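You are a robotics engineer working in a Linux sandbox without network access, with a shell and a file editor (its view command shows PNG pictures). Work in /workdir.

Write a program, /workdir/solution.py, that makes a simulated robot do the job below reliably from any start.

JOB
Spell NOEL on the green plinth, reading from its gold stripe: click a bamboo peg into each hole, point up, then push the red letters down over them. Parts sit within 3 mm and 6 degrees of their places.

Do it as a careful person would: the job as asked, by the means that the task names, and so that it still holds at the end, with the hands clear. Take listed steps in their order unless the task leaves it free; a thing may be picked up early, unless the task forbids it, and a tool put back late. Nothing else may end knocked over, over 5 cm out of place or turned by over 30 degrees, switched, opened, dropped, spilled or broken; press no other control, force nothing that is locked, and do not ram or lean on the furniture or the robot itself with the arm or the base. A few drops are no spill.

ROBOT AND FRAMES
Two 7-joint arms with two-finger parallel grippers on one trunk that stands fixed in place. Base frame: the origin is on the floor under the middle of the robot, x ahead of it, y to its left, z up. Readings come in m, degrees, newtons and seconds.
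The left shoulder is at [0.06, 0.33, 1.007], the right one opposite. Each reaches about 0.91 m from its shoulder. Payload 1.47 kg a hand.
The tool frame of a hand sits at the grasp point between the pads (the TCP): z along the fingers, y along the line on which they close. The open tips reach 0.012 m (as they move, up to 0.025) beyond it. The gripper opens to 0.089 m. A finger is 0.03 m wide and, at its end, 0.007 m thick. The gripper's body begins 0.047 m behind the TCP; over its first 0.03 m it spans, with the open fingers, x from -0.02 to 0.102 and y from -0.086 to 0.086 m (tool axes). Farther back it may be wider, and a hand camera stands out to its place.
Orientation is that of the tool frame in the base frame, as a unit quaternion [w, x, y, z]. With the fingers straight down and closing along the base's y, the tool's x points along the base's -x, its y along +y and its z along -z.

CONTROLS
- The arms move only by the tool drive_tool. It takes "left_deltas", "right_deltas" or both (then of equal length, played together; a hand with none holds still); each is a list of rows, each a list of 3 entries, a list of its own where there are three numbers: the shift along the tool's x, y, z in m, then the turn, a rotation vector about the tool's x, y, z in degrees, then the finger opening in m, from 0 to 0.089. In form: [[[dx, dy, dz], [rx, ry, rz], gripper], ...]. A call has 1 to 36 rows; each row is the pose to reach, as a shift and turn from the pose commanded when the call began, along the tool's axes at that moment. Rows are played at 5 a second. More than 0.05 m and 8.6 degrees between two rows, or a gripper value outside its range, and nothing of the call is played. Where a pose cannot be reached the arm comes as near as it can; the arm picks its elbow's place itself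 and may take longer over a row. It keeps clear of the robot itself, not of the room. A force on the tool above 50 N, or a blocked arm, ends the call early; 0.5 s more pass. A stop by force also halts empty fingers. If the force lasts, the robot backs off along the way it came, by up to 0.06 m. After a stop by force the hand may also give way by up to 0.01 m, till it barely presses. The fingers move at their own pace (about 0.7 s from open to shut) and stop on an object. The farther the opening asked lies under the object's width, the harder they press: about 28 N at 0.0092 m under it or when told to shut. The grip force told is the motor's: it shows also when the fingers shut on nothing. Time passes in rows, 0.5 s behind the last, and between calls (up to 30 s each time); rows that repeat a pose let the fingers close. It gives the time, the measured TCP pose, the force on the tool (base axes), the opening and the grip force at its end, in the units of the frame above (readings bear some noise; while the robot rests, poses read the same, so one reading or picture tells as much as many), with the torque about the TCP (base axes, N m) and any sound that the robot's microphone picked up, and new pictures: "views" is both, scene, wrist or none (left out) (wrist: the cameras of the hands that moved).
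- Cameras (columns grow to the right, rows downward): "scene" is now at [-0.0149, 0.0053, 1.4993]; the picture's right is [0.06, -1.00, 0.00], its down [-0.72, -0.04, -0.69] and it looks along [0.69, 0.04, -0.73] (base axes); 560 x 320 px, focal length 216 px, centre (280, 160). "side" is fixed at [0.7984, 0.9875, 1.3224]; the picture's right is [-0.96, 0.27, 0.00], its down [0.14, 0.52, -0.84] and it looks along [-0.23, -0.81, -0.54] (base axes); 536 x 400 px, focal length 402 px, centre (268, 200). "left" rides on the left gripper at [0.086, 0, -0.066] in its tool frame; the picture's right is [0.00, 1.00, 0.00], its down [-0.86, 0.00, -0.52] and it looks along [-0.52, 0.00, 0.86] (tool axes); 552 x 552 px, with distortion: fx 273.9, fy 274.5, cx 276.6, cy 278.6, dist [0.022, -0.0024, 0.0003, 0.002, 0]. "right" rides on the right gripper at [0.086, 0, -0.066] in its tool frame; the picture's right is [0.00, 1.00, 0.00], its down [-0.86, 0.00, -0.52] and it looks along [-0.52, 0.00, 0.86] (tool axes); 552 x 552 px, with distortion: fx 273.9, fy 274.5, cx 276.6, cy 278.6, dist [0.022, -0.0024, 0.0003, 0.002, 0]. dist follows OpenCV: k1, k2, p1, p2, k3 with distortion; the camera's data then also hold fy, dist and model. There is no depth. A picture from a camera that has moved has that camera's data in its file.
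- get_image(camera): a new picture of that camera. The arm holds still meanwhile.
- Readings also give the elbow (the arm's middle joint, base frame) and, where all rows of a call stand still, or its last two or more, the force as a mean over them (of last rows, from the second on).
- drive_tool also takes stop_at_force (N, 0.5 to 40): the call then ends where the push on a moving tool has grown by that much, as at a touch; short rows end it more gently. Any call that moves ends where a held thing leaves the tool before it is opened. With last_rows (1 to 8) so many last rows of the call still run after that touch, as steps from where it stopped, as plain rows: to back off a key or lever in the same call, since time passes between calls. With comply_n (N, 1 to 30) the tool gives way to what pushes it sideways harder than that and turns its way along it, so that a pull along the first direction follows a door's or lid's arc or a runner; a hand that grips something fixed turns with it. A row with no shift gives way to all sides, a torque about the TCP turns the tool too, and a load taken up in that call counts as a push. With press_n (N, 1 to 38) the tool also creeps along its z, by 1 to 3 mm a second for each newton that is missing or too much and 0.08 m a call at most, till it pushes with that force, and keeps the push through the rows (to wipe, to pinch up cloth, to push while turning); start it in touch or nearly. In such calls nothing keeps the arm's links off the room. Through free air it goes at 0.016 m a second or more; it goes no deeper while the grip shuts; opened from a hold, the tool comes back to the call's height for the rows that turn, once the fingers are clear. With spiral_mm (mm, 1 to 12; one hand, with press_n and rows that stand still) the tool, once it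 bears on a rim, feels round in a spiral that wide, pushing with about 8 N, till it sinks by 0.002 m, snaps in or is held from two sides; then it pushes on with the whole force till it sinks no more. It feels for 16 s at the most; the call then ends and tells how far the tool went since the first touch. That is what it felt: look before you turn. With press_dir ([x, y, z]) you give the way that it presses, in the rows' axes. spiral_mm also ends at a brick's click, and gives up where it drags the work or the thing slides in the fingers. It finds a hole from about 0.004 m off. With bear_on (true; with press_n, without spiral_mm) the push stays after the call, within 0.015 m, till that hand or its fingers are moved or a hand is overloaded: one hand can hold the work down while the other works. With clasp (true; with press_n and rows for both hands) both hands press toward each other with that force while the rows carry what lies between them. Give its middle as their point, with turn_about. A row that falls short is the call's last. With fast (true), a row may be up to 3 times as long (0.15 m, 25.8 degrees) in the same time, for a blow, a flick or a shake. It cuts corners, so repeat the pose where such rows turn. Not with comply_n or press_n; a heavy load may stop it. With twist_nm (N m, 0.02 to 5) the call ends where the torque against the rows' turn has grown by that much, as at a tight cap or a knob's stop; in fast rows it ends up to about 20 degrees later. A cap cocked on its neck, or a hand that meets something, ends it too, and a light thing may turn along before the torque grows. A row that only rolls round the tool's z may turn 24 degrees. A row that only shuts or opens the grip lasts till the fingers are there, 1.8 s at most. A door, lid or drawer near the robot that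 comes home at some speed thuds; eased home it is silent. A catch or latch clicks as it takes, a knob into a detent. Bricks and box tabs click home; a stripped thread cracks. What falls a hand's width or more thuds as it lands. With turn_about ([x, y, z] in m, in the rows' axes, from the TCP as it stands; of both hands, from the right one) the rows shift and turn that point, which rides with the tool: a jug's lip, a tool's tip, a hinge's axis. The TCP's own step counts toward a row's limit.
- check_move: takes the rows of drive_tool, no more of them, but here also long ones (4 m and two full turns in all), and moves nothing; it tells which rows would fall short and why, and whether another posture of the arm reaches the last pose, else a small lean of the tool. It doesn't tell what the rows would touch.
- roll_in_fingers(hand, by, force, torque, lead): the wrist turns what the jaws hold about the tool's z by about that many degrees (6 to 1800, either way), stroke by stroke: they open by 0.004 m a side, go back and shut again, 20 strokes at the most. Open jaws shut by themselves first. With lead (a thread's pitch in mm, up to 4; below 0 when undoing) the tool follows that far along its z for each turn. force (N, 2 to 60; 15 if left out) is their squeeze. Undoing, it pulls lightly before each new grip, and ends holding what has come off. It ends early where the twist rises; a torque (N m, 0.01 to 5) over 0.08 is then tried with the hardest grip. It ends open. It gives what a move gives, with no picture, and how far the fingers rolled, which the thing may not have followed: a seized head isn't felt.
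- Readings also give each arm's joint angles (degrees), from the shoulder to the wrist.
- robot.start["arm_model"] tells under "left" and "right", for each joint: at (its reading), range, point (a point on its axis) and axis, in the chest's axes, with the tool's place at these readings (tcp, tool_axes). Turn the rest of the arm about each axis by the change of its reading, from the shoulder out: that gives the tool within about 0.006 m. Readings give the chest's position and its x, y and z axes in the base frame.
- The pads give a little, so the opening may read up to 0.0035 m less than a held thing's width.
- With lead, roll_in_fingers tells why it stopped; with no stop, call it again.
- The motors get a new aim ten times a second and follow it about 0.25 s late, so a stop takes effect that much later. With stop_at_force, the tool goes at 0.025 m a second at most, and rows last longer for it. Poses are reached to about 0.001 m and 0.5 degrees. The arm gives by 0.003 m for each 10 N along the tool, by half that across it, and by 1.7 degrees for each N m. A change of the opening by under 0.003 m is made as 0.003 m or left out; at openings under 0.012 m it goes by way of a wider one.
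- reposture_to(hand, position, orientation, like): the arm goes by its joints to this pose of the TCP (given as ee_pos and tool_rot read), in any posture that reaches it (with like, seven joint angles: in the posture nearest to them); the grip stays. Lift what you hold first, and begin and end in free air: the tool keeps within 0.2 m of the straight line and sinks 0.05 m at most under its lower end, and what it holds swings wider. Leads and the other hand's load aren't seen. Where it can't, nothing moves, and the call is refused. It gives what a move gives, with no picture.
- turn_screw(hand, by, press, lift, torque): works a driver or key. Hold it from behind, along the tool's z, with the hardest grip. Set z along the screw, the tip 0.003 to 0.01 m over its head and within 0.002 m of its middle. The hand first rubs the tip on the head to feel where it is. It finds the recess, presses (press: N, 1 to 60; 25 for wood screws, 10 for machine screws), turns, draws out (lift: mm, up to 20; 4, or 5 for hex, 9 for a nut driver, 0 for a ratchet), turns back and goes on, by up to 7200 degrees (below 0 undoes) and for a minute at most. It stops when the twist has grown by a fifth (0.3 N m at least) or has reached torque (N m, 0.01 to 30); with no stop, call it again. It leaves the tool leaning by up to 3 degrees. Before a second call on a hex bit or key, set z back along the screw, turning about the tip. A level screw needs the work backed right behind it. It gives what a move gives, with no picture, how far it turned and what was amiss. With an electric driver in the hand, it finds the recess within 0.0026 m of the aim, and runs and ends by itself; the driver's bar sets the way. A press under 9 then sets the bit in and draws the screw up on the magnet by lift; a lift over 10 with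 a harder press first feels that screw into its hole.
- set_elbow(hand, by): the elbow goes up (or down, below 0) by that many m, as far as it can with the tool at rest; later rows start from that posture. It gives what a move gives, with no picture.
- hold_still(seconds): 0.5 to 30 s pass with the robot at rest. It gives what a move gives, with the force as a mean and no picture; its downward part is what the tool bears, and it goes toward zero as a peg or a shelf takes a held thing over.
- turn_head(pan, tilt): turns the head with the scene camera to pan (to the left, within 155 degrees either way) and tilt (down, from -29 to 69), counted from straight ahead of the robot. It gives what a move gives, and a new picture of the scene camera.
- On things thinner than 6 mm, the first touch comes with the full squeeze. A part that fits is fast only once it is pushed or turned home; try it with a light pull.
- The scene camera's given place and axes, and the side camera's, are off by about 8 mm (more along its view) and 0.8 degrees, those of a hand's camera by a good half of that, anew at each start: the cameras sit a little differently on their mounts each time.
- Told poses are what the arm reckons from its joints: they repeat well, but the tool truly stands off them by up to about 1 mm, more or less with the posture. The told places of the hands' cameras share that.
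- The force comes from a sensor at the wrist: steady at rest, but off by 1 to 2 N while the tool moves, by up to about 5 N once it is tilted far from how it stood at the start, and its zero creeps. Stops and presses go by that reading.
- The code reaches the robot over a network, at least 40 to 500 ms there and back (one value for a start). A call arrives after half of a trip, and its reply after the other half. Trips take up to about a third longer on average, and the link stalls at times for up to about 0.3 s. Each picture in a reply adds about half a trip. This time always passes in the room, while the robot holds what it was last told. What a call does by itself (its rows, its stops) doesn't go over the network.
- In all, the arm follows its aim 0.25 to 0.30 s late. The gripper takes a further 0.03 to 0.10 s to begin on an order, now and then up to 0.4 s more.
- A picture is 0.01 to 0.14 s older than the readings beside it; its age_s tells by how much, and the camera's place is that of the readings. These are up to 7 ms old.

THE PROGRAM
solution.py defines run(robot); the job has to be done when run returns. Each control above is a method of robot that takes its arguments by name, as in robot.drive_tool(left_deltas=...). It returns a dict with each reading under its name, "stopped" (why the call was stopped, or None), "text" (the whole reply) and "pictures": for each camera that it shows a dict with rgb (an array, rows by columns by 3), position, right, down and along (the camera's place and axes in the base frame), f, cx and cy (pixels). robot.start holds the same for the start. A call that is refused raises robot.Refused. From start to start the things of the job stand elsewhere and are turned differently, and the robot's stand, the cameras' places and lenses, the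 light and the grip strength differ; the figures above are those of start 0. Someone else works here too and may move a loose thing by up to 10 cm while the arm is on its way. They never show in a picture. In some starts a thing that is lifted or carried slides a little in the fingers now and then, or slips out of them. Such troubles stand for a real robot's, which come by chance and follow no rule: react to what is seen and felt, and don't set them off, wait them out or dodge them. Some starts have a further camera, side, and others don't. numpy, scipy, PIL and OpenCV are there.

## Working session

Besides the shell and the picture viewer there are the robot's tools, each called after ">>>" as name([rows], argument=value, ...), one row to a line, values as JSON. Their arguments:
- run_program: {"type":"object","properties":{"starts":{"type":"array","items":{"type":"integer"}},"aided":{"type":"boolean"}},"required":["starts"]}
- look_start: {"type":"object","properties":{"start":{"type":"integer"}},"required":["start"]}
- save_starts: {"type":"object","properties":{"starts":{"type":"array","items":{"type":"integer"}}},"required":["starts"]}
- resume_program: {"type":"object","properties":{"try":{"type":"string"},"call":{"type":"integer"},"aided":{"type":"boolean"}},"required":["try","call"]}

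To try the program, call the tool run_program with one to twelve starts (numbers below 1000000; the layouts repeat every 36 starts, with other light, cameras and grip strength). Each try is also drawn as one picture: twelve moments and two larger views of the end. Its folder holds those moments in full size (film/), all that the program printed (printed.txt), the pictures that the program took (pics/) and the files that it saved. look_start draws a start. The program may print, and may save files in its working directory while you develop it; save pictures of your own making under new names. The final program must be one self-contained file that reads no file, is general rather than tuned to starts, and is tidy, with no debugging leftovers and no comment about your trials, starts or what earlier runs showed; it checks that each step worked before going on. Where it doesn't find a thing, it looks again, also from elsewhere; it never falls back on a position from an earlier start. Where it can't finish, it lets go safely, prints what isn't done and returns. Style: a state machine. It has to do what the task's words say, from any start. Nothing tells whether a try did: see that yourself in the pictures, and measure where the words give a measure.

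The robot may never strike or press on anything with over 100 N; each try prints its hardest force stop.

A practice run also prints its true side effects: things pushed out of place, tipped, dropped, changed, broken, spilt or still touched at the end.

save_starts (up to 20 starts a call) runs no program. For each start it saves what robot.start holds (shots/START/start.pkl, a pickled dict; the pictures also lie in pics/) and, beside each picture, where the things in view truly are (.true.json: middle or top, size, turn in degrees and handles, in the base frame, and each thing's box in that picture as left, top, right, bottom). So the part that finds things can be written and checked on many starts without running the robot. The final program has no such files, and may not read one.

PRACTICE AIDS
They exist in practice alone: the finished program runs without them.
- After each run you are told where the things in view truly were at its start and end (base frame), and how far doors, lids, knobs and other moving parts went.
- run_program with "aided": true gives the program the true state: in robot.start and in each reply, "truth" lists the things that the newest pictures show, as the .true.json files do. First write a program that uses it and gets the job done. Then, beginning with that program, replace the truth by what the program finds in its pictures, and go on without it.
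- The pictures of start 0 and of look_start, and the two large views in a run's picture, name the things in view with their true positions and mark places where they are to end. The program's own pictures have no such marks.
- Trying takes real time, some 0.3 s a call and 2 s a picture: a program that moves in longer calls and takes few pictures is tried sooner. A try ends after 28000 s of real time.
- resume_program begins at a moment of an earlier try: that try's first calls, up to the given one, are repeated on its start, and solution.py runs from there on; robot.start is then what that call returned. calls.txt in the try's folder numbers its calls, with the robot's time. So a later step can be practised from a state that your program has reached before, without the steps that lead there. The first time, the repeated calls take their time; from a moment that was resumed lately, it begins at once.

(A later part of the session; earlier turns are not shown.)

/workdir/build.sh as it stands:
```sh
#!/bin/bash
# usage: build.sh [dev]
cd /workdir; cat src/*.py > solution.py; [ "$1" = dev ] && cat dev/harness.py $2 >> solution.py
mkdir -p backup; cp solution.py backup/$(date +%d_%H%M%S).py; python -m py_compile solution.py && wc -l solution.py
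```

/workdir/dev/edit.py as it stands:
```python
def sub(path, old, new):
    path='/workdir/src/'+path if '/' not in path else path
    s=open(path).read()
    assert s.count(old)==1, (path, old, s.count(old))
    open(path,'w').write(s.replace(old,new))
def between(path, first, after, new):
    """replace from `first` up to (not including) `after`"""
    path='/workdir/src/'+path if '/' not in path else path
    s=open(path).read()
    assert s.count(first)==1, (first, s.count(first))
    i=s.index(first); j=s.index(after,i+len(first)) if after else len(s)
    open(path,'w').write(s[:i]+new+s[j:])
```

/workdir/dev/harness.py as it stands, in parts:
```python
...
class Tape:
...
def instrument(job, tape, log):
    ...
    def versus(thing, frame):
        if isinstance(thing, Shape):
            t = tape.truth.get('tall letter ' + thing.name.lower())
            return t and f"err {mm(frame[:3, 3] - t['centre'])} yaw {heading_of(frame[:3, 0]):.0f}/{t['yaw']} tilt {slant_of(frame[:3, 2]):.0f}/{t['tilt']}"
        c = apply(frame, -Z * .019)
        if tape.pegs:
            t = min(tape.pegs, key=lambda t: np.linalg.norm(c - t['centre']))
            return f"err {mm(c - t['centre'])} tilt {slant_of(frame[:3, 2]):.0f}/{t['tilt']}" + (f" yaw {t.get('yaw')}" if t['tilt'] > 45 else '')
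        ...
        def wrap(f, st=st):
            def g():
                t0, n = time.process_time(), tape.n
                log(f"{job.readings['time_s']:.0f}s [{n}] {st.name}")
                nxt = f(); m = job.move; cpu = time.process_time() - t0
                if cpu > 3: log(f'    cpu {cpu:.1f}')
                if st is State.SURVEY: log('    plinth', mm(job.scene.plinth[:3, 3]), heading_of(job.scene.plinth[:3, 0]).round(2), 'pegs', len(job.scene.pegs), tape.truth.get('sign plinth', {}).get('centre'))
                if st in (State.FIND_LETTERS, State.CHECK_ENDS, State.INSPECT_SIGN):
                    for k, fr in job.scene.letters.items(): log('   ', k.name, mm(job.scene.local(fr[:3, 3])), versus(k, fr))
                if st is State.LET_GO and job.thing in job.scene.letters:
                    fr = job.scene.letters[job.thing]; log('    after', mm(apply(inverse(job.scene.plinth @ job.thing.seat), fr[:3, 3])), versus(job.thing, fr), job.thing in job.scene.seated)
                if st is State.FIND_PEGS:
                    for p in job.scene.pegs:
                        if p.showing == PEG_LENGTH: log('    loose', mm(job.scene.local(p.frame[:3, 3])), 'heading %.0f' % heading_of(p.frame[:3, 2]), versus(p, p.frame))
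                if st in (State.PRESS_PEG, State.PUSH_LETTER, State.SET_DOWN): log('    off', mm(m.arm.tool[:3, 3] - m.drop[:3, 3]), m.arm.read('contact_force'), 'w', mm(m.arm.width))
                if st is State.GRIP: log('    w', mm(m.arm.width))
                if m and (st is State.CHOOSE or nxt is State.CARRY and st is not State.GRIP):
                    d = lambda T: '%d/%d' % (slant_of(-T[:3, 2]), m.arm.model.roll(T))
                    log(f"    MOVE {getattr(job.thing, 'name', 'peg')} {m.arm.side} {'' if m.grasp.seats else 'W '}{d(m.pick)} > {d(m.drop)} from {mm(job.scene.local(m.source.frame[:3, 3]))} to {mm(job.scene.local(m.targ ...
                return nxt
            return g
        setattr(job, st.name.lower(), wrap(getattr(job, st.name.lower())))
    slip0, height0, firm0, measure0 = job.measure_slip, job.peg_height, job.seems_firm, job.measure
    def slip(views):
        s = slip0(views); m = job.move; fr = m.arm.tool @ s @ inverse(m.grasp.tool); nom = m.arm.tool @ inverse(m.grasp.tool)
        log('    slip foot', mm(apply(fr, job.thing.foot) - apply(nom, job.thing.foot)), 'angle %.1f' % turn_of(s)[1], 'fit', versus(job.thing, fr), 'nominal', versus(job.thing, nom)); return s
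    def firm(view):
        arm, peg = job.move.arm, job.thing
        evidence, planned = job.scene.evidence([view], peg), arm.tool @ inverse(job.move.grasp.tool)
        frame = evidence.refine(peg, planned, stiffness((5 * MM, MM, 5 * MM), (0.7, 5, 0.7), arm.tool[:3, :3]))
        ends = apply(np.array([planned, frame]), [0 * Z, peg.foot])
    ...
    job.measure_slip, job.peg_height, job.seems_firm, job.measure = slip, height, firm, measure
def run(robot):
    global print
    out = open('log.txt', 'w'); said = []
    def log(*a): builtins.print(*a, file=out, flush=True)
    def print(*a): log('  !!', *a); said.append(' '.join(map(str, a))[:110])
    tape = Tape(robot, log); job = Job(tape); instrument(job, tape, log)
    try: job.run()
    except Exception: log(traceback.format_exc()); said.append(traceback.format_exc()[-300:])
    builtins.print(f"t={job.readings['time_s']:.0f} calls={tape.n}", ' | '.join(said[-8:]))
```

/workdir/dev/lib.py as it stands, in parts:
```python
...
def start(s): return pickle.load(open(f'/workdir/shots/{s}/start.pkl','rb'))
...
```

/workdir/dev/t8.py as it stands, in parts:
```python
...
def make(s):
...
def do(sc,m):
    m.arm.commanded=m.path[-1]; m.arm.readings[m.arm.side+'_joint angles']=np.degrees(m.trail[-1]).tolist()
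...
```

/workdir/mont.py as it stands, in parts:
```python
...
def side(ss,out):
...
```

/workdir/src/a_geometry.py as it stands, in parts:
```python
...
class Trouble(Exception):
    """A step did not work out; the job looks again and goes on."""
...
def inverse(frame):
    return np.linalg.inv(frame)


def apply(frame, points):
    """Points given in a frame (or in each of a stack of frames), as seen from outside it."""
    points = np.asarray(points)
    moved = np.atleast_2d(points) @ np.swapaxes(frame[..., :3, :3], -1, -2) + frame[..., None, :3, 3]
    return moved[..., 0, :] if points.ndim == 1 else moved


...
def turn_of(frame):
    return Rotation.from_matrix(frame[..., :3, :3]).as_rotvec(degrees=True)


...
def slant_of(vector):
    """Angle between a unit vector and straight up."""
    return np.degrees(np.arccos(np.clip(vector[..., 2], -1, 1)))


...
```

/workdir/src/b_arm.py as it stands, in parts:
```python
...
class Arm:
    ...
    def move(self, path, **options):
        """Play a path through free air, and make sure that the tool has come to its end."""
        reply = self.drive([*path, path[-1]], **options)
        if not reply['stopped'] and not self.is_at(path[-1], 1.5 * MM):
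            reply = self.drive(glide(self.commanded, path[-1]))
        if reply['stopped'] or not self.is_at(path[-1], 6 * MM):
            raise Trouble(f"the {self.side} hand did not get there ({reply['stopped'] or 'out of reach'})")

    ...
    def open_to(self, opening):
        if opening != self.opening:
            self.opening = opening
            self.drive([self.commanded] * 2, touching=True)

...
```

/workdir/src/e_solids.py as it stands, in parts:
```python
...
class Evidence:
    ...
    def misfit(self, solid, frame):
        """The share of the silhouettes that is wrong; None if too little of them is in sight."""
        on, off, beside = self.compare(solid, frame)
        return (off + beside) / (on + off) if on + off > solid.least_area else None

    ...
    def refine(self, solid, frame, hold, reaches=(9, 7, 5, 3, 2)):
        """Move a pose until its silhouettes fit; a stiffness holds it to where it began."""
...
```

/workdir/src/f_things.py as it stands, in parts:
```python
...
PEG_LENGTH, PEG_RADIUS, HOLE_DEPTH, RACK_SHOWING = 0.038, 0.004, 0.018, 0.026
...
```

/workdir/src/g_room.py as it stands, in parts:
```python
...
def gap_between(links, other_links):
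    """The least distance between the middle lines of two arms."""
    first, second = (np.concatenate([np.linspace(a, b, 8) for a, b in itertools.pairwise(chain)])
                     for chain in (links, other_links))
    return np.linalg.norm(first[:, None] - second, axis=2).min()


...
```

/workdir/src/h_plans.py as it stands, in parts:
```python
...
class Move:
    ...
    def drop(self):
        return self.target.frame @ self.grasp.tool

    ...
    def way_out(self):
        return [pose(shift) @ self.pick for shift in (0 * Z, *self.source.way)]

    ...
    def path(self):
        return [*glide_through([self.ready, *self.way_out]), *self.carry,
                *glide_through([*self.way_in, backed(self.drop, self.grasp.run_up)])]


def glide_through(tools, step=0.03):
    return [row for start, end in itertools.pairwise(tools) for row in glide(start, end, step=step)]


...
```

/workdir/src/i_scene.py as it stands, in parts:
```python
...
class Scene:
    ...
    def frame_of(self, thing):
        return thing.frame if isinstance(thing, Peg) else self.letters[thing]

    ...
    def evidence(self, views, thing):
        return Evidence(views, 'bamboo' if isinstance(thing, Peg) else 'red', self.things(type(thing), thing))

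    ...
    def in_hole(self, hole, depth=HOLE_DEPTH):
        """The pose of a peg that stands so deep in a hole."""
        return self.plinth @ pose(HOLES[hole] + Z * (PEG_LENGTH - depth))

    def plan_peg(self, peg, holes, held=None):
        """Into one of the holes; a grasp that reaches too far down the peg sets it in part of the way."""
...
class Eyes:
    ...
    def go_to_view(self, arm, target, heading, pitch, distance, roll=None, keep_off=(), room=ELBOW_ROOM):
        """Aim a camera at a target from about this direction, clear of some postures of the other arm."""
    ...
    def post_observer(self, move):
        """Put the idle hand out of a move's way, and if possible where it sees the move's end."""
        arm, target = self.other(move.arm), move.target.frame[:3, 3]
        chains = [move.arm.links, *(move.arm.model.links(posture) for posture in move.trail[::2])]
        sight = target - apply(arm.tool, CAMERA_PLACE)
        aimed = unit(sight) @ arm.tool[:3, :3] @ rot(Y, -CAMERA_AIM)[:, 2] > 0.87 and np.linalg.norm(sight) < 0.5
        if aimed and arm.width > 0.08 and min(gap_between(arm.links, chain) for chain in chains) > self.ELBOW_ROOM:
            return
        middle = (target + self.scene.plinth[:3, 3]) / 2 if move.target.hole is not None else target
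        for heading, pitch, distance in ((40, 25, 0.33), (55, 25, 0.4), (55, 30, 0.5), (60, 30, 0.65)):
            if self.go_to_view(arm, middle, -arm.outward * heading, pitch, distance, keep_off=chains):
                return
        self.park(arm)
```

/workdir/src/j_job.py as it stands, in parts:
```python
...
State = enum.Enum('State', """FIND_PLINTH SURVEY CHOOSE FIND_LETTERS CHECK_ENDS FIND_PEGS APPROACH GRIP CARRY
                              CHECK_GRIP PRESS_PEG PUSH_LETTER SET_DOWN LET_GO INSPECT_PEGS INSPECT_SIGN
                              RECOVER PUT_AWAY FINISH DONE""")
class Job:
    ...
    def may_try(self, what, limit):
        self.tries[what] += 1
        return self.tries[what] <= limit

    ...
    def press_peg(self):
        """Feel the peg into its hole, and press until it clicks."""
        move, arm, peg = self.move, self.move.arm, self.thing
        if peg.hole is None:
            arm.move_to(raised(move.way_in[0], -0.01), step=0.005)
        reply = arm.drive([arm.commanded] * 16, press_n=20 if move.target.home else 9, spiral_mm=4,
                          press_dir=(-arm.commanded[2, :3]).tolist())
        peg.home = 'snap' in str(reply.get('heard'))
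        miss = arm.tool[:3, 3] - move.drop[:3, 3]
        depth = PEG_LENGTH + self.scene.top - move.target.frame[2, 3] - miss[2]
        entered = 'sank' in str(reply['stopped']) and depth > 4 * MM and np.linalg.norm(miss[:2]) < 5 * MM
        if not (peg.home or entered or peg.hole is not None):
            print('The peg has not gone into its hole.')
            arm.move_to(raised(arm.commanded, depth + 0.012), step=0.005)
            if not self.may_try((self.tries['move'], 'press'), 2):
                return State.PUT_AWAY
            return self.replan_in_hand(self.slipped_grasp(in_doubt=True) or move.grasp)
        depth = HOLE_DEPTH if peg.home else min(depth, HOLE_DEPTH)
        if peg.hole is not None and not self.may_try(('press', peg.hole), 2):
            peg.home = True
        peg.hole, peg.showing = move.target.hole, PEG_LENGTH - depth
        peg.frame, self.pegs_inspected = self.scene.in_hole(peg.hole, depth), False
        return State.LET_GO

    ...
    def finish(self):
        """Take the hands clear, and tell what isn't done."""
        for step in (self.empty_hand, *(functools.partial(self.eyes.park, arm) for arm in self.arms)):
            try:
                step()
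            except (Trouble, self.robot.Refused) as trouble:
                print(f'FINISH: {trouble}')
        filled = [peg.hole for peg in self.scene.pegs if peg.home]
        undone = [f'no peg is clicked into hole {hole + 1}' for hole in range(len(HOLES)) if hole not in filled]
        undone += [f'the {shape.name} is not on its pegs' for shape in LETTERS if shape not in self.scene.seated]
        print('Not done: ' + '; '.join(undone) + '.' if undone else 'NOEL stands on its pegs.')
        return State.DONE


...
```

```bash
cd /workdir/dev && sed -i "s#path='/workdir/src/'+path if '/' not in path else path#path='/workdir/src/'+path.removesuffix('.py')+'.py' if '/' not in path else path#" edit.py && python3 p.py && cat > p.py <<'EOF'
from edit import *
F,H,I,J=('f_things','h_plans','i_scene','j_job')
sub(J,'''        if not peg.ends_sure and as_point > as_foot + 0.01:
            print('The peg is held point down.')
            peg.ends_sure = True
''','''        if not peg.ends_sure and as_point > as_foot + 0.01:
            print('The peg is held point down.')
''')
sub(J,'''        peg.home = 'snap' in str(reply.get('heard'))
        peg.frame = self.scene.in_hole(peg.hole, HOLE_DEPTH if peg.home else 0.014)
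        if not peg.home and not self.may_try(('press', peg.hole), 4):
            print(f'The peg in hole {peg.hole + 1} does not click.')
            peg.home = True
        self.pegs_inspected = False
''','''        peg.clicked |= 'snap' in str(reply.get('heard'))
        peg.home = peg.clicked or not self.may_try(('press', peg.hole), 4)
        depth = self.scene.top - apply(arm.tool @ inverse(self.move.grasp.tool), peg.foot)[2]
        peg.frame = self.scene.in_hole(peg.hole, HOLE_DEPTH if peg.home else min(depth, 0.014))
        self.pegs_inspected = False
''')
sub(F,'''        self.frame, self.hole, self.home = frame, hole, False
''','''        self.frame, self.hole, self.clicked = frame, hole, False
        self.home = False                       # whether it is pressed in as far as it goes
''')
sub(J,"for peg in self.scene.pegs if peg.home]\n        undone","for peg in self.scene.pegs if peg.clicked]\n        undone")
sub(I,'''        if aimed and arm.width > 0.08 and min(gap_between(arm.links, chain) for chain in chains) > self.ELBOW_ROOM:
            return
        middle = (target + self.scene.plinth[:3, 3]) / 2 if move.target.hole is not None else target
        for heading, pitch, distance in ((40, 25, 0.33), (55, 25, 0.4), (55, 30, 0.5), (60, 30, 0.65)):
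            if self.go_to_view(arm, middle, -arm.outward * heading, pitch, distance, keep_off=chains):
                return
''','''        clear = min(gap_between(arm.links, chain) for chain in chains) > self.ELBOW_ROOM
        if clear and arm.width > 0.08 and (aimed or move.target.hole is not None):
            return
        for heading, pitch, distance in ((40, 25, 0.33), (55, 25, 0.4), (55, 30, 0.5), (60, 30, 0.65)):
            if move.target.hole is None and \\
                    self.go_to_view(arm, target, -arm.outward * heading, pitch, distance, keep_off=chains):
                return
''')
# harness
P='/workdir/dev/harness.py'
between(P,"    slip0, height0, firm0, measure0 =","def run(robot):",'''    slip0, measure0, carry0, choose0 = job.measure_slip, job.measure, job.carry, job.choose
    def slip(views):
        s = slip0(views); m = job.move; fr = m.arm.tool @ s @ inverse(m.grasp.tool); nom = m.arm.tool @ inverse(m.grasp.tool)
        log('    slip foot', mm(apply(fr, job.thing.foot) - apply(nom, job.thing.foot)), 'angle %.1f' % turn_of(s)[1], 'fit', versus(job.thing, fr), 'nominal', versus(job.thing, nom)); return s
    def measure(thing, views, hold):
        ev = job.scene.evidence(views, thing); fr = ev.refine(thing, job.scene.frame_of(thing), hold); mf = ev.misfit(thing, fr)
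        log('    measure', thing.name, 'misfit', mf if mf is None else round(mf, 3), versus(thing, fr)); return measure0(thing, views, hold)
    rng = np.random.default_rng(zlib.crc32(tape.start['pictures']['scene']['rgb'].tobytes())); dropped = collections.Counter()
    def carry():
        m, kind = job.move, getattr(job.thing, 'name') == 'peg'; chance, most = DROPS[kind]
        if len(m.source.way) and rng.random() < chance and dropped[kind] < most:
            dropped[kind] += 1; path = [*glide_through(m.way_out, 0.01), *glide_through([m.way_out[-1], *m.carry], 0.01)]; n = rng.integers(3, len(path) + 1)
            if kind: job.thing.rim = None
            m.arm.move(path[:n]); log('  !! FORCED DROP', job.thing.name, n, len(path)); m.arm.open_to(m.grasp.opening); m.arm.open_to(0.); raise Trouble('forced drop')
        return carry0()
    def choose():
        if PEGS_ONLY and job.pegs_inspected and all(p.home for p in job.scene.pegs) and len(job.scene.pegs) == 7: return State.FINISH
        return choose0()
    job.measure_slip, job.measure, job.carry, job.choose = slip, measure, carry, choose
    def spy(name):
        f = globals()[name]
        def g(view, at, *a):
            r = f(view, at, *a); log('   ', name, mm(r[0] - at), '%.3f' % r[1]); return r
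        globals()[name] = g
    spy('locate_end'); spy('locate_hole')
PEGS_ONLY, DROPS = False, {True: (0, 0), False: (0, 0)}
''')
sub(P,"if p.showing == PEG_LENGTH: log","if p.rim is None: log")
sub(P,"if st in (State.PRESS_PEG,","if st is State.AIM_PEG and m and job.holding: log('    aimed', versus(job.thing, m.arm.tool @ inverse(m.grasp.tool)))\n                if st in (State.ENTER_HOLE, State.PRESS_PEG,")
EOF
python3 p.py && cd .. && echo "PEGS_ONLY=True" > dev/o_pegs.py && ./build.sh dev dev/o_pegs.py && grep -n "def find_pegs" -A28 src/f_things.py | head -5 && cat dev/t8.py | head -40
```

```text
2373 solution.py
248:def find_pegs(views, known, plinth):
249-    """Pegs in any pose on the table, apart from the known ones; also places that are in doubt."""
250-    evidence = Evidence(views, 'bamboo', [(peg, peg.frame) for peg in known])
251-    grid = np.moveaxis(np.mgrid[-0.65:0.65:0.003, -0.25:0.3:0.003, TABLE + 0.003:0.04:0.003], 0, 3).astype(np.float32)
252-    free = np.flatnonzero(grid[..., 2] > kit_levels(grid[:, :, :1]) + 2 * MM)
from lib import *
def make(s):
    rd=dict(start(s)); arms=[Arm(None,rd,h) for h in('left','right')]; sc=Scene(arms); sc.set_plinth(true_plinth(s)); th,_=truth(s)
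    sc.clutter=Relief(0).plus([apply(sc.plinth,CL)])
    for k in LETTERS:
        t=th['tall letter '+k.name.lower()]; z=t['centre'][2]
        rest=np.eye(3) if z>.8 else (rot(Y,90*FL) if z>.77 else rot(X,90*FL))
        sc.put(k,pose(t['centre'],rot(Z,t['yaw'])@rest))
    sc.pegs=[Peg(sc.plinth@pose(h+Z*.026),.026) for h in RACK_HOLES]
    return sc
CL=np.load('dev/cl.npy'); FL=1
def desc(m): 
    f=lambda T:'%d/%d'%(slant_of(-T[:3,2]),m.arm.model.roll(T))
    return f"{m.arm.side[0]}{'' if m.grasp.seats else 'W'}:{f(m.pick)}>{f(m.drop)}"
def do(sc,m):
    m.arm.commanded=m.path[-1]; m.arm.readings[m.arm.side+'_joint angles']=np.degrees(m.trail[-1]).tolist()
if __name__=='__main__':
  FL=int(sys.argv[2]) if len(sys.argv)>2 else 1
  for s in eval(sys.argv[1]):
    sc=make(s); out=[]; t0=time.time()
    if FL==1:
      for i,p in enumerate(sc.pegs):
        c,m=sc.plan_peg(p,[i])
        if m: p.frame,p.hole,p.showing=m.target.frame,i,.02; do(sc,m); out.append(f"{c:.1f}{desc(m) if c>3 else m.arm.side[0]}")
        else: out.append('FAIL')
      print(s,'pegs %.1fs'%(time.time()-t0),*out,end=' | ')
    for i,p in enumerate(sc.pegs): p.frame,p.showing=sc.plinth@pose(HOLES[i]+Z*.02),.02
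    out=[]; t0=time.time()
    for n in range(12):
        todo=[k for k in LETTERS if k not in sc.seated]
        if not todo: break
        pl=[(*sc.plan_letter(k,False),k) for k in todo]; c,m,k=min(pl,key=lambda p:p[0])
        if c>=4: pl=[(*sc.plan_letter(k,True),k) for k in todo]; c,m,k=min(pl,key=lambda p:p[0])
        if not m: out.append('FAIL '+''.join(k.name for k in todo)); break
        do(sc,m); out.append(f"{k.name}{c:.1f}"+(desc(m) if c>4 else '')+(f"^{slant_of(m.target.frame[:3,2]):.0f}" if m.target.home else '*'))
        if m.target.home: sc.seated.add(k); sc.put(k,sc.seats(k)[0])
        else: sc.put(k,m.target.frame)
    print(s,'%.1fs'%(time.time()-t0),*out,flush=True)
```

```bash
cd /workdir && sed -i 's/pose(h+Z\*.026),.026)/pose(h+Z*.026),.764)/; s/p.frame,p.hole,p.showing=m.target.frame,i,.02/p.frame,p.hole,p.rim=m.target.frame,i,.776/; s/p.frame,p.showing=sc.plinth@pose(HOLES\[i\]+Z\*.02),.02/p.frame,p.rim=sc.plinth@pose(HOLES[i]+Z*.02),.776/' dev/t8.py && cat > dev/t23.py <<'EOF'
from t8 import *
for s in eval(sys.argv[1]):
    sc=make(s); out=[]; t0=time.time()
    for i,p in enumerate(sc.pegs):
        c,m=sc.plan_peg(p,[i])
        if m:
            p.frame,p.hole,p.rim=sc.in_hole(i,.014),i,.776; do(sc,m); c2,m2=sc.plan_peg(p,[i]); p.frame=sc.in_hole(i)
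            out.append(f"{m.arm.side[0]}{slant_of(-m.drop[:3,2]):.0f}{'' if m.drop[2,0]<1e-3 and m.grasp.cost<1 else 'HI'}{'' if m2 else '!'}")
        else: out.append('FAIL')
    print(s,'%.0fs'%(time.time()-t0),*out,flush=True)
EOF
cd dev && (python3 t23.py "range(0,18)" > /tmp/a.txt & python3 t23.py "range(18,36)" > /tmp/b.txt; wait; cat /tmp/a.txt /tmp/b.txt)
```

```text
0 1s l15 l15 l15 l15 l15 l15 FAIL
1 1s l15 l15 l15 l15 l30 r15 r15
2 1s l15 l15 l15 l15 l15 l15 l15
3 1s l15 l15 l15 l15 l15 l15 l15
4 1s l15 l15 l15 l15 l15 l15 l15
5 0s l15 l15 l15 l15 l15 r15 r15
6 1s l15 l15 l15 l15 l15 l15 l15
7 1s l15 l15 l15 l15 l15 l15 l15
8 1s l15 l15 l15 l15 l15 l15 l15
9 1s l15 l15 l15 l15 l15 r15 r15
10 1s l15 l15 l15 l15 l15 l15 l15
11 1s l15 l15 l15 l15 l0HI r0HI r15
12 1s l15 l15 l15 l15 l15 r15 r15
13 1s l15 l15 l15 l15 l15 l15 l15
14 1s l15 l15 l15 l15 r15 l15 r15
15 1s l15 l15 l15 l15 l15 r15 r15
16 1s l15 l15 l15 l15 l15 l15 l15
17 1s l15 l15 l15 l15 l15 l15 l15
18 1s l15 l15 l15 l15 l15 l15 r15
19 1s l15 l15 l15 l15 l15 r15 r15
20 1s l15 l15 l15 l15 l15 l15 l15
21 1s l15 l30 l30 l30 l42 r15HI r15HI
22 1s l15 l15 l15 l15 l15 l15 l15
23 1s l15 l15 l15 l15 l15 l15 r15
24 1s l15 l15 l0 l15 l15 l15 l30
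25 1s l15 l15 l15 l15 l15 l15 l15
26 1s l15 l15 l15 l15 l15 l15 r15
27 1s l15 l0 l15 l15 r15 r15 r15
28 1s l15 l15 l15 l15 l15 l15 l15
29 1s l15 l15 l15 l15 l15 l15 l15
30 1s l15 l15 l15 l15 l15 l15 l15
31 1s l15 l0HI l0HI l15 l15 l15 l15
32 1s l15 l15 l15 l15 r0 r0 r15
33 1s l0HI l15 l15 l15 l15 l15 l15
34 1s l15 l15 l15 l30 l42 r15HI FAIL
35 1s l15 l15 l15 l15 l15 l15 l15
```

>>> run_program(starts=[1,2,3,12,21,34], aided=true)

```text
start 1: the program ran to its end; ended at 760 s after 413 calls; force stops 0; side effects: none; picture: runs/019_start1/film.png
truly, at the start (base frame, m): tall letter n middle [0.724, -0.32, 0.807], turned 9.0 degrees; tall letter o middle [0.692, 0.259, 0.807], turned 171.0 degrees; tall letter e middle [0.606, -0.282, 0.807], turned 152.0 degrees; tall letter l middle [0.584, 0.381, 0.807], turned 149.0 degrees; bamboo peg middle [0.625, 0.15, 0.771], turned -90.0 degrees; bamboo peg middle [0.625, 0.11, 0.771], turned -90.0 degrees; bamboo peg middle [0.625, 0.07, 0.771], turned -90.0 degrees; bamboo peg middle [0.625, 0.03, 0.771], turned -90.0 degrees; bamboo peg middle [0.625, -0.01, 0.771], turned -90.0 degrees; bamboo peg middle [0.625, -0.05, 0.771], turned -90.0 degrees; bamboo peg middle [0.625, -0.09, 0.771], turned -90.0 degrees
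truly, at the end (base frame, m): tall letter n middle [0.724, -0.32, 0.807], turned 9.0 degrees; tall letter o middle [0.691, 0.259, 0.807], turned 171.0 degrees; tall letter e middle [0.606, -0.282, 0.807], turned 152.0 degrees; tall letter l middle [0.583, 0.381, 0.807], turned 149.0 degrees; bamboo peg middle [0.744, 0.18, 0.777], turned -81.0 degrees; bamboo peg middle [0.744, 0.129, 0.776], turned -88.0 degrees; bamboo peg middle [0.744, 0.072, 0.776], turned -86.0 degrees; bamboo peg middle [0.744, 0.01, 0.777], turned -93.0 degrees; bamboo peg middle [0.744, -0.022, 0.777], turned -99.0 degrees; bamboo peg middle [0.744, -0.07, 0.776], turned -92.0 degrees; bamboo peg middle [0.744, -0.111, 0.776], turned -93.0 degrees
truly, parts that move: second pink pin box lid turns from 0 (shut) to 95 (open) degrees: -0 at the start, -0 to -0 on the way, -0 at the end
t=760 calls=413 The peg is not where it was. | The peg is not where it was. | The peg is not where it was. | Not done: no peg is clicked into hole 1; no peg is clicked into hole 7; the N is not on its pegs; the O is not

start 2: the program ran to its end; ended at 1362 s after 769 calls; force stops 0; side effects: sign o on the floor; picture: runs/019_start2/film.png
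truly, at the start (base frame, m): tall letter n middle [0.488, -0.346, 0.807], turned 132.0 degrees; tall letter o middle [0.561, 0.326, 0.807], turned 79.0 degrees; tall letter e middle [0.625, -0.249, 0.807], turned -139.0 degrees; tall letter l middle [0.552, 0.243, 0.807], turned 174.0 degrees; bamboo peg middle [0.475, 0.1, 0.771], turned -90.0 degrees; bamboo peg middle [0.475, 0.06, 0.771], turned -90.0 degrees; bamboo peg middle [0.475, 0.02, 0.771], turned -90.0 degrees; bamboo peg middle [0.475, -0.02, 0.771], turned -90.0 degrees; bamboo peg middle [0.475, -0.06, 0.771], turned -90.0 degrees; bamboo peg middle [0.475, -0.1, 0.771], turned -90.0 degrees; bamboo peg middle [0.475, -0.14, 0.771], turned -90.0 degrees; sign plinth middle [0.595, -0.02, 0.764], turned -90.0 degrees; sign kit board middle [0.535, -0.02, 0.752], turned -90.0 degrees; foam letter b middle [0.783, -0.044, 0.761], turned 171.0 degrees; number one template middle [0.803, 0.166, 0.74], turned -90.0 degrees; set square middle [0.786, 0.091, 0.741], turned -178.0 degrees
truly, at the end (base frame, m): tall letter n middle [0.488, -0.345, 0.807], turned 132.0 degrees; tall letter o middle [0.275, 0.114, 0.018], turned 179.0 degrees; tall letter e middle [0.605, -0.254, 0.807], turned -150.0 degrees; tall letter l middle [0.559, 0.26, 0.807], turned -180.0 degrees; bamboo peg middle [0.595, 0.129, 0.776], turned -93.0 degrees; bamboo peg middle [0.594, 0.079, 0.776], turned -92.0 degrees; bamboo peg middle [0.471, 0.304, 0.771], turned -91.0 degrees; bamboo peg middle [0.459, 0.241, 0.756], turned -29.0 degrees; bamboo peg middle [0.594, -0.04, 0.776], turned -90.0 degrees; bamboo peg middle [0.594, -0.071, 0.776], turned -68.0 degrees; bamboo peg middle [0.594, -0.12, 0.776], turned -88.0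 degrees
truly, parts that move: second pink pin box lid turns from 0 (shut) to 95 (open) degrees: -0 at the start, -0 to -0 on the way, -0 at the end; first pink pin box lid turns from 0 (shut) to 95 (open) degrees: -0 at the start, -0 to -0 on the way, -0 at the end
t=1362 calls=769 The peg does not go into its hole. | CARRY: the left hand did not get there (out of reach) | The O has moved by 4 mm in the fingers. | The O is not where it was. | The O cannot be found. | The L has moved by 2 mm in the fingers. | The L has moved by 2 mm in the fingers. | Not done: no peg is clicked into hole 3; no peg is clicked into hole 7; the N is not on its pegs; the O is not

start 3: the program ran to its end; ended at 856 s after 428 calls; force stops 0; side effects: none; picture: runs/019_start3/film.png
truly, at the start (base frame, m): tall letter n middle [0.54, -0.29, 0.807], turned -107.0 degrees; tall letter o middle [0.686, 0.391, 0.807], turned -52.0 degrees; tall letter e middle [0.647, -0.29, 0.807], turned -50.0 degrees; tall letter l middle [0.586, 0.301, 0.807], turned -95.0 degrees; bamboo peg middle [0.525, 0.15, 0.771], turned -90.0 degrees; bamboo peg middle [0.525, 0.11, 0.771], turned -90.0 degrees; bamboo peg middle [0.525, 0.07, 0.771], turned -90.0 degrees; bamboo peg middle [0.525, 0.03, 0.771], turned -90.0 degrees; bamboo peg middle [0.525, -0.01, 0.771], turned -90.0 degrees; bamboo peg middle [0.525, -0.05, 0.771], turned -90.0 degrees; bamboo peg middle [0.525, -0.09, 0.771], turned -90.0 degrees; sign kit board middle [0.585, 0.03, 0.752], turned -90.0 degrees; sign plinth middle [0.645, 0.03, 0.764], turned -90.0 degrees
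truly, at the end (base frame, m): tall letter n middle [0.54, -0.29, 0.807], turned -107.0 degrees; tall letter o middle [0.686, 0.391, 0.807], turned -52.0 degrees; tall letter e middle [0.647, -0.29, 0.807], turned -50.0 degrees; tall letter l middle [0.586, 0.301, 0.807], turned -95.0 degrees; bamboo peg middle [0.645, 0.178, 0.776], turned -89.0 degrees; bamboo peg middle [0.645, 0.128, 0.776], turned -88.0 degrees; bamboo peg middle [0.645, 0.071, 0.776], turned -88.0 degrees; bamboo peg middle [0.645, 0.009, 0.776], turned -88.0 degrees; bamboo peg middle [0.645, -0.023, 0.776], turned -88.0 degrees; bamboo peg middle [0.645, -0.071, 0.776], turned -88.0 degrees; bamboo peg middle [0.645, -0.112, 0.776], turned -87.0 degrees
truly, parts that move: second pink pin box lid turns from 0 (shut) to 95 (open) degrees: -0 at the start, -0 to -0 on the way, -0 at the end
t=856 calls=428 The peg is not where it was. | The peg is not where it was. | The peg is not where it was. | GRIP: the fingers shut to 0 mm | Not done: no peg is clicked into hole 1; no peg is clicked into hole 7; the N is not on its pegs; the O is not

start 12: the program ran to its end; ended at 799 s after 487 calls; force stops 0; side effects: none; picture: runs/019_start12/film.png
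truly, at the start (base frame, m): tall letter n middle [0.614, -0.189, 0.807], turned -74.0 degrees; tall letter o middle [0.529, 0.145, 0.807], turned 76.0 degrees; tall letter e middle [0.747, -0.412, 0.755], turned -150.0 degrees; tall letter l middle [0.731, 0.308, 0.807], turned 95.0 degrees; bamboo peg middle [0.575, 0.15, 0.771], turned -90.0 degrees; bamboo peg middle [0.575, 0.11, 0.771], turned -90.0 degrees; bamboo peg middle [0.575, 0.07, 0.771], turned -90.0 degrees; bamboo peg middle [0.575, 0.03, 0.771], turned -90.0 degrees; bamboo peg middle [0.575, -0.01, 0.771], turned -90.0 degrees; bamboo peg middle [0.575, -0.05, 0.771], turned -90.0 degrees; bamboo peg middle [0.575, -0.09, 0.771], turned -90.0 degrees; sign kit board middle [0.635, 0.03, 0.752], turned -90.0 degrees; sign plinth middle [0.695, 0.03, 0.764], turned -90.0 degrees
truly, at the end (base frame, m): tall letter n middle [0.614, -0.189, 0.807], turned -74.0 degrees; tall letter o middle [0.529, 0.145, 0.807], turned 76.0 degrees; tall letter e middle [0.747, -0.412, 0.755], turned -150.0 degrees; tall letter l middle [0.731, 0.308, 0.807], turned 95.0 degrees; bamboo peg middle [0.696, 0.178, 0.776], turned -150.0 degrees; bamboo peg middle [0.667, 0.294, 0.756], turned 156.0 degrees; bamboo peg middle [0.666, 0.254, 0.756], turned 169.0 degrees; bamboo peg middle [0.66, 0.269, 0.771], turned -91.0 degrees; bamboo peg middle [0.695, 0.128, 0.776], turned -91.0 degrees; bamboo peg middle [0.695, 0.071, 0.776], turned -90.0 degrees; bamboo peg middle [0.695, 0.009, 0.776], turned -93.0 degrees
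truly, parts that move: second pink pin box lid turns from 0 (shut) to 95 (open) degrees: -0 at the start, -0 to -0 on the way, -0 at the end
t=799 calls=487 The peg does not go into its hole. | The peg does not go into its hole. | The peg does not go into its hole. | Not done: no peg is clicked into hole 5; no peg is clicked into hole 6; no peg is clicked into hole 7; the N i

start 21: the program ran to its end; ended at 1142 s after 558 calls; force stops 0; side effects: none; picture: runs/019_start21/film.png
truly, at the start (base frame, m): tall letter n middle [0.705, -0.284, 0.807], turned -98.0 degrees; tall letter o middle [0.641, 0.247, 0.807], turned 56.0 degrees; tall letter e middle [0.721, -0.096, 0.807], turned 89.0 degrees; tall letter l middle [0.712, 0.309, 0.807], turned -79.0 degrees; bamboo peg middle [0.675, 0.15, 0.771], turned -90.0 degrees; bamboo peg middle [0.675, 0.11, 0.771], turned -90.0 degrees; bamboo peg middle [0.675, 0.07, 0.771], turned -90.0 degrees; bamboo peg middle [0.675, 0.03, 0.771], turned -90.0 degrees; bamboo peg middle [0.675, -0.01, 0.771], turned -90.0 degrees; bamboo peg middle [0.675, -0.05, 0.771], turned -90.0 degrees; bamboo peg middle [0.675, -0.09, 0.771], turned -90.0 degrees; sign kit board middle [0.735, 0.03, 0.752], turned -90.0 degrees
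truly, at the end (base frame, m): tall letter n middle [0.705, -0.284, 0.807], turned -98.0 degrees; tall letter o middle [0.641, 0.247, 0.807], turned 56.0 degrees; tall letter e middle [0.809, -0.203, 0.807], turned 30.0 degrees; tall letter l middle [0.712, 0.309, 0.807], turned -79.0 degrees; bamboo peg middle [0.794, 0.178, 0.777], turned -120.0 degrees; bamboo peg middle [0.794, 0.128, 0.776], turned -88.0 degrees; bamboo peg middle [0.794, 0.071, 0.777], turned -90.0 degrees; bamboo peg middle [0.794, 0.009, 0.776], turned -94.0 degrees; bamboo peg middle [0.794, -0.023, 0.776], turned -89.0 degrees; bamboo peg middle [0.794, -0.071, 0.777], turned -59.0 degrees; bamboo peg middle [0.794, -0.112, 0.776], turned -73.0 degrees
t=1142 calls=558 The peg does not go into its hole. | The peg does not go into its hole. | The peg is not where it was. | The peg is not where it was. | The peg is not where it was. | Not done: no peg is clicked into hole 1; no peg is clicked into hole 7; the N is not on its pegs; the O is not

start 34: the program ran to its end; ended at 1151 s after 674 calls; force stops 0; side effects: none; picture: runs/019_start34/film.png
truly, at the start (base frame, m): tall letter n middle [0.578, -0.07, 0.807], turned 71.0 degrees; tall letter o middle [0.586, 0.383, 0.807], turned 125.0 degrees; tall letter e middle [0.673, 0.008, 0.807], turned 105.0 degrees; tall letter l middle [0.679, 0.373, 0.807], turned -162.0 degrees; bamboo peg middle [0.625, 0.2, 0.771], turned -90.0 degrees; bamboo peg middle [0.625, 0.16, 0.771], turned -90.0 degrees; bamboo peg middle [0.625, 0.12, 0.771], turned -90.0 degrees; bamboo peg middle [0.625, 0.08, 0.771], turned -90.0 degrees; bamboo peg middle [0.625, 0.04, 0.771], turned -90.0 degrees; bamboo peg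 middle [0.625, 0.0, 0.771], turned -90.0 degrees; bamboo peg middle [0.625, -0.04, 0.771], turned -90.0 degrees; sign kit board middle [0.685, 0.08, 0.752], turned -90.0 degrees; sign plinth middle [0.745, 0.08, 0.764], turned -90.0 degrees
truly, at the end (base frame, m): tall letter n middle [0.618, -0.156, 0.807], turned 89.0 degrees; tall letter o middle [0.586, 0.383, 0.807], turned 125.0 degrees; tall letter e middle [0.704, -0.201, 0.807], turned 90.0 degrees; tall letter l middle [0.709, 0.359, 0.807], turned -150.0 degrees; bamboo peg middle [0.777, 0.323, 0.756], turned -79.0 degrees; bamboo peg middle [0.744, 0.228, 0.776], turned -89.0 degrees; bamboo peg middle [0.744, 0.178, 0.776], turned -88.0 degrees; bamboo peg middle [0.744, 0.121, 0.776], turned -88.0 degrees; bamboo peg middle [0.744, 0.059, 0.776], turned -169.0 degrees; bamboo peg middle [0.742, 0.305, 0.756], turned 73.0 degrees; bamboo peg middle [0.744, -0.062, 0.776], turned -93.0 degrees
t=1151 calls=674 The peg does not go into its hole. | The peg does not go into its hole. | The peg does not go into its hole. | The peg is not where it was. | Not done: no peg is clicked into hole 5; no peg is clicked into hole 6; the N is not on its pegs; the O is not
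```

```bash
cd /workdir && grep -v "^[0-9]*s \[.*\(CHOOSE\|APPROACH\|CARRY\|CHECK_GRIP\|GRIP\)" runs/019_start12/log.txt | cut -c1-150 | sed -n '12,100p'
```

```text
    E [443.3, 52.3, -19.7] err [0.4, -2.3, 0.9] yaw -151/-150.0 tilt 92/90
    N [218.4, -79.8, 31.4] err [1.2, -0.4, -0.0] yaw -73/-74.0 tilt 0/0
82s [39] CHECK_ENDS
    measure E misfit 0.012 err [1.3, -1.5, 0.8] yaw -151/-150.0 tilt 92/90
    O [-115.0, -166.3, 31.2] err [-0.3, -1.1, -0.2] yaw 76/76.0 tilt 0/0
    L [-278.8, 36.6, 30.8] err [0.6, -0.1, -0.6] yaw 94/95.0 tilt 0/0
    E [442.6, 53.2, -19.8] err [1.3, -1.5, 0.8] yaw -151/-150.0 tilt 92/90
    N [218.4, -79.8, 31.4] err [1.2, -0.4, -0.0] yaw -73/-74.0 tilt 0/0
    MOVE peg left 15/-10 > 15/-72 from [-120.0, -120.0, 14.0] to [-148.0, 0.0, 20.0] lean 0 rows 15
    measure peg misfit 0.112 err [-0.0, -1.0, -0.4] tilt 0/0
    w 8.0
102s [49] AIM_PEG
    locate_end [-0.6, 0.7, 0.7] 0.984
    locate_end [-0.6, -0.9, -1.0] 0.971
    locate_hole [-1.4, 0.2, 0.0] 0.908
    aimed err [0.0, 0.3, -0.1] tilt 0/2
102s [50] ENTER_HOLE
    [52] drive_tool {'stopped': 'row 6 (left hand): the force on the tool changed by as much as was asked; the c'}
    off [-0.5, 0.4, 30.6] [-0.3, -0.9, 0.0] w 8.0
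106s [53] AIM_PEG
    locate_end [-1.4, -0.5, -0.6] 0.985
    locate_end [-1.2, -2.1, -2.4] 0.975
    locate_hole [-1.2, 0.2, 0.0] 0.921
    aimed err [0.3, -0.9, 0.2] tilt 0/0
106s [54] ENTER_HOLE
    [56] drive_tool {'stopped': 'row 10 (left hand): the force on the tool changed by as much as was asked; the '}
    off [0.1, -0.6, 13.9] [-0.5, -0.8, 0.8] w 8.0
110s [56] LET_GO
    MOVE peg left 15/-72 > 15/-72 from [-148.0, 0.0, 33.9] to [-148.0, 0.0, 20.0] lean 0 rows 1
    measure peg misfit 0.234 err [-0.0, -1.0, -0.5] tilt 0/2
    w 8.0
119s [63] PRESS_PEG
    [64] drive_tool {'stopped': 'row 13 (left hand): it sank and bears again, or is held from two sides; the com', 'rst touch': [0.0, -0.0005, -0.0137
    off [0.0, 0.0, -2.8] [-0.5, -0.4, 1.9] w 8.0
122s [64] LET_GO
    MOVE peg left 15/-34 > 15/-83 from [-80.0, -120.0, 14.0] to [-98.0, 0.0, 20.0] lean 0 rows 7
    measure peg misfit 0.104 err [0.0, -1.0, -0.4] tilt 0/0
    w 8.0
140s [74] AIM_PEG
    locate_end [-1.1, 0.6, 0.3] 0.989
    locate_end [-1.5, -1.1, -1.6] 0.957
    locate_hole [-1.0, 0.4, 0.0] 0.923
    aimed err [-0.7, -1.0, -0.4] tilt 0/1
140s [75] ENTER_HOLE
    [77] drive_tool {'stopped': 'row 7 (left hand): the force on the tool changed by as much as was asked; the c'}
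    off [0.1, -0.0, 30.4] [-0.3, -0.2, 0.2] w 8.0
145s [78] AIM_PEG
    locate_end [-1.2, -0.5, -0.9] 0.989
    locate_end [-1.6, -2.2, -2.8] 0.963
    locate_hole [-1.2, 0.2, 0.0] 0.927
    aimed err [-1.2, -1.5, 0.9] tilt 0/1
145s [79] ENTER_HOLE
    [81] drive_tool {'stopped': 'row 6 (left hand): the force on the tool changed by as much as was asked; the c'}
    off [0.1, 0.6, 30.0] [-0.5, -0.5, 0.0] w 8.0
150s [82] AIM_PEG
    locate_end [-1.5, 0.7, 0.3] 0.991
    locate_end [-2.0, -1.1, -1.8] 0.956
    locate_hole [-1.4, 0.4, 0.0] 0.915
    aimed err [-0.7, -1.7, 0.6] tilt 0/1
150s [83] ENTER_HOLE
    [85] drive_tool {'stopped': 'row 5 (left hand): the force on the tool changed by as much as was asked; the c'}
    off [-0.1, -0.6, 29.3] [-0.6, -0.6, 0.0] w 8.0
154s [86] AIM_PEG
    locate_end [-0.6, 0.7, 0.6] 0.988
    locate_end [-1.1, -1.0, -1.3] 0.959
    locate_hole [-0.8, 0.6, 0.0] 0.932
    aimed err [-0.9, -0.8, -1.1] tilt 0/1
154s [87] ENTER_HOLE
    [89] drive_tool {'stopped': 'row 6 (left hand): the force on the tool changed by as much as was asked; the c'}
    off [0.1, 0.3, 30.2] [-0.4, -0.3, 0.1] w 8.0
159s [90] AIM_PEG
    locate_end [-1.6, 0.3, -0.1] 0.990
    locate_end [-2.0, -1.4, -2.1] 0.963
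    locate_hole [-1.4, 0.0, 0.0] 0.922
    aimed err [-0.2, -0.4, -0.2] tilt 0/1
159s [91] ENTER_HOLE
    [93] drive_tool {'stopped': 'row 6 (left hand): the force on the tool changed by as much as was asked; the c'}
    off [-0.3, 0.3, 29.6] [-0.6, -0.5, 0.4] w 8.0
164s [94] AIM_PEG
    locate_end [-1.4, 0.2, -0.1] 0.987
    locate_end [-1.8, -1.5, -2.1] 0.956
    locate_hole [-1.6, 0.4, 0.0] 0.932
    aimed err [-0.1, -1.1, -0.8] tilt 0/0
164s [95] ENTER_HOLE
    [97] drive_tool {'stopped': 'row 6 (left hand): the force on the tool changed by as much as was asked; the c'}
    off [-0.4, 0.5, 29.7] [-0.5, -0.5, 0.3] w 8.0
168s [98] AIM_PEG
    locate_end [-1.4, 0.2, -0.1] 0.986
    locate_end [-1.9, -1.6, -2.2] 0.950
```

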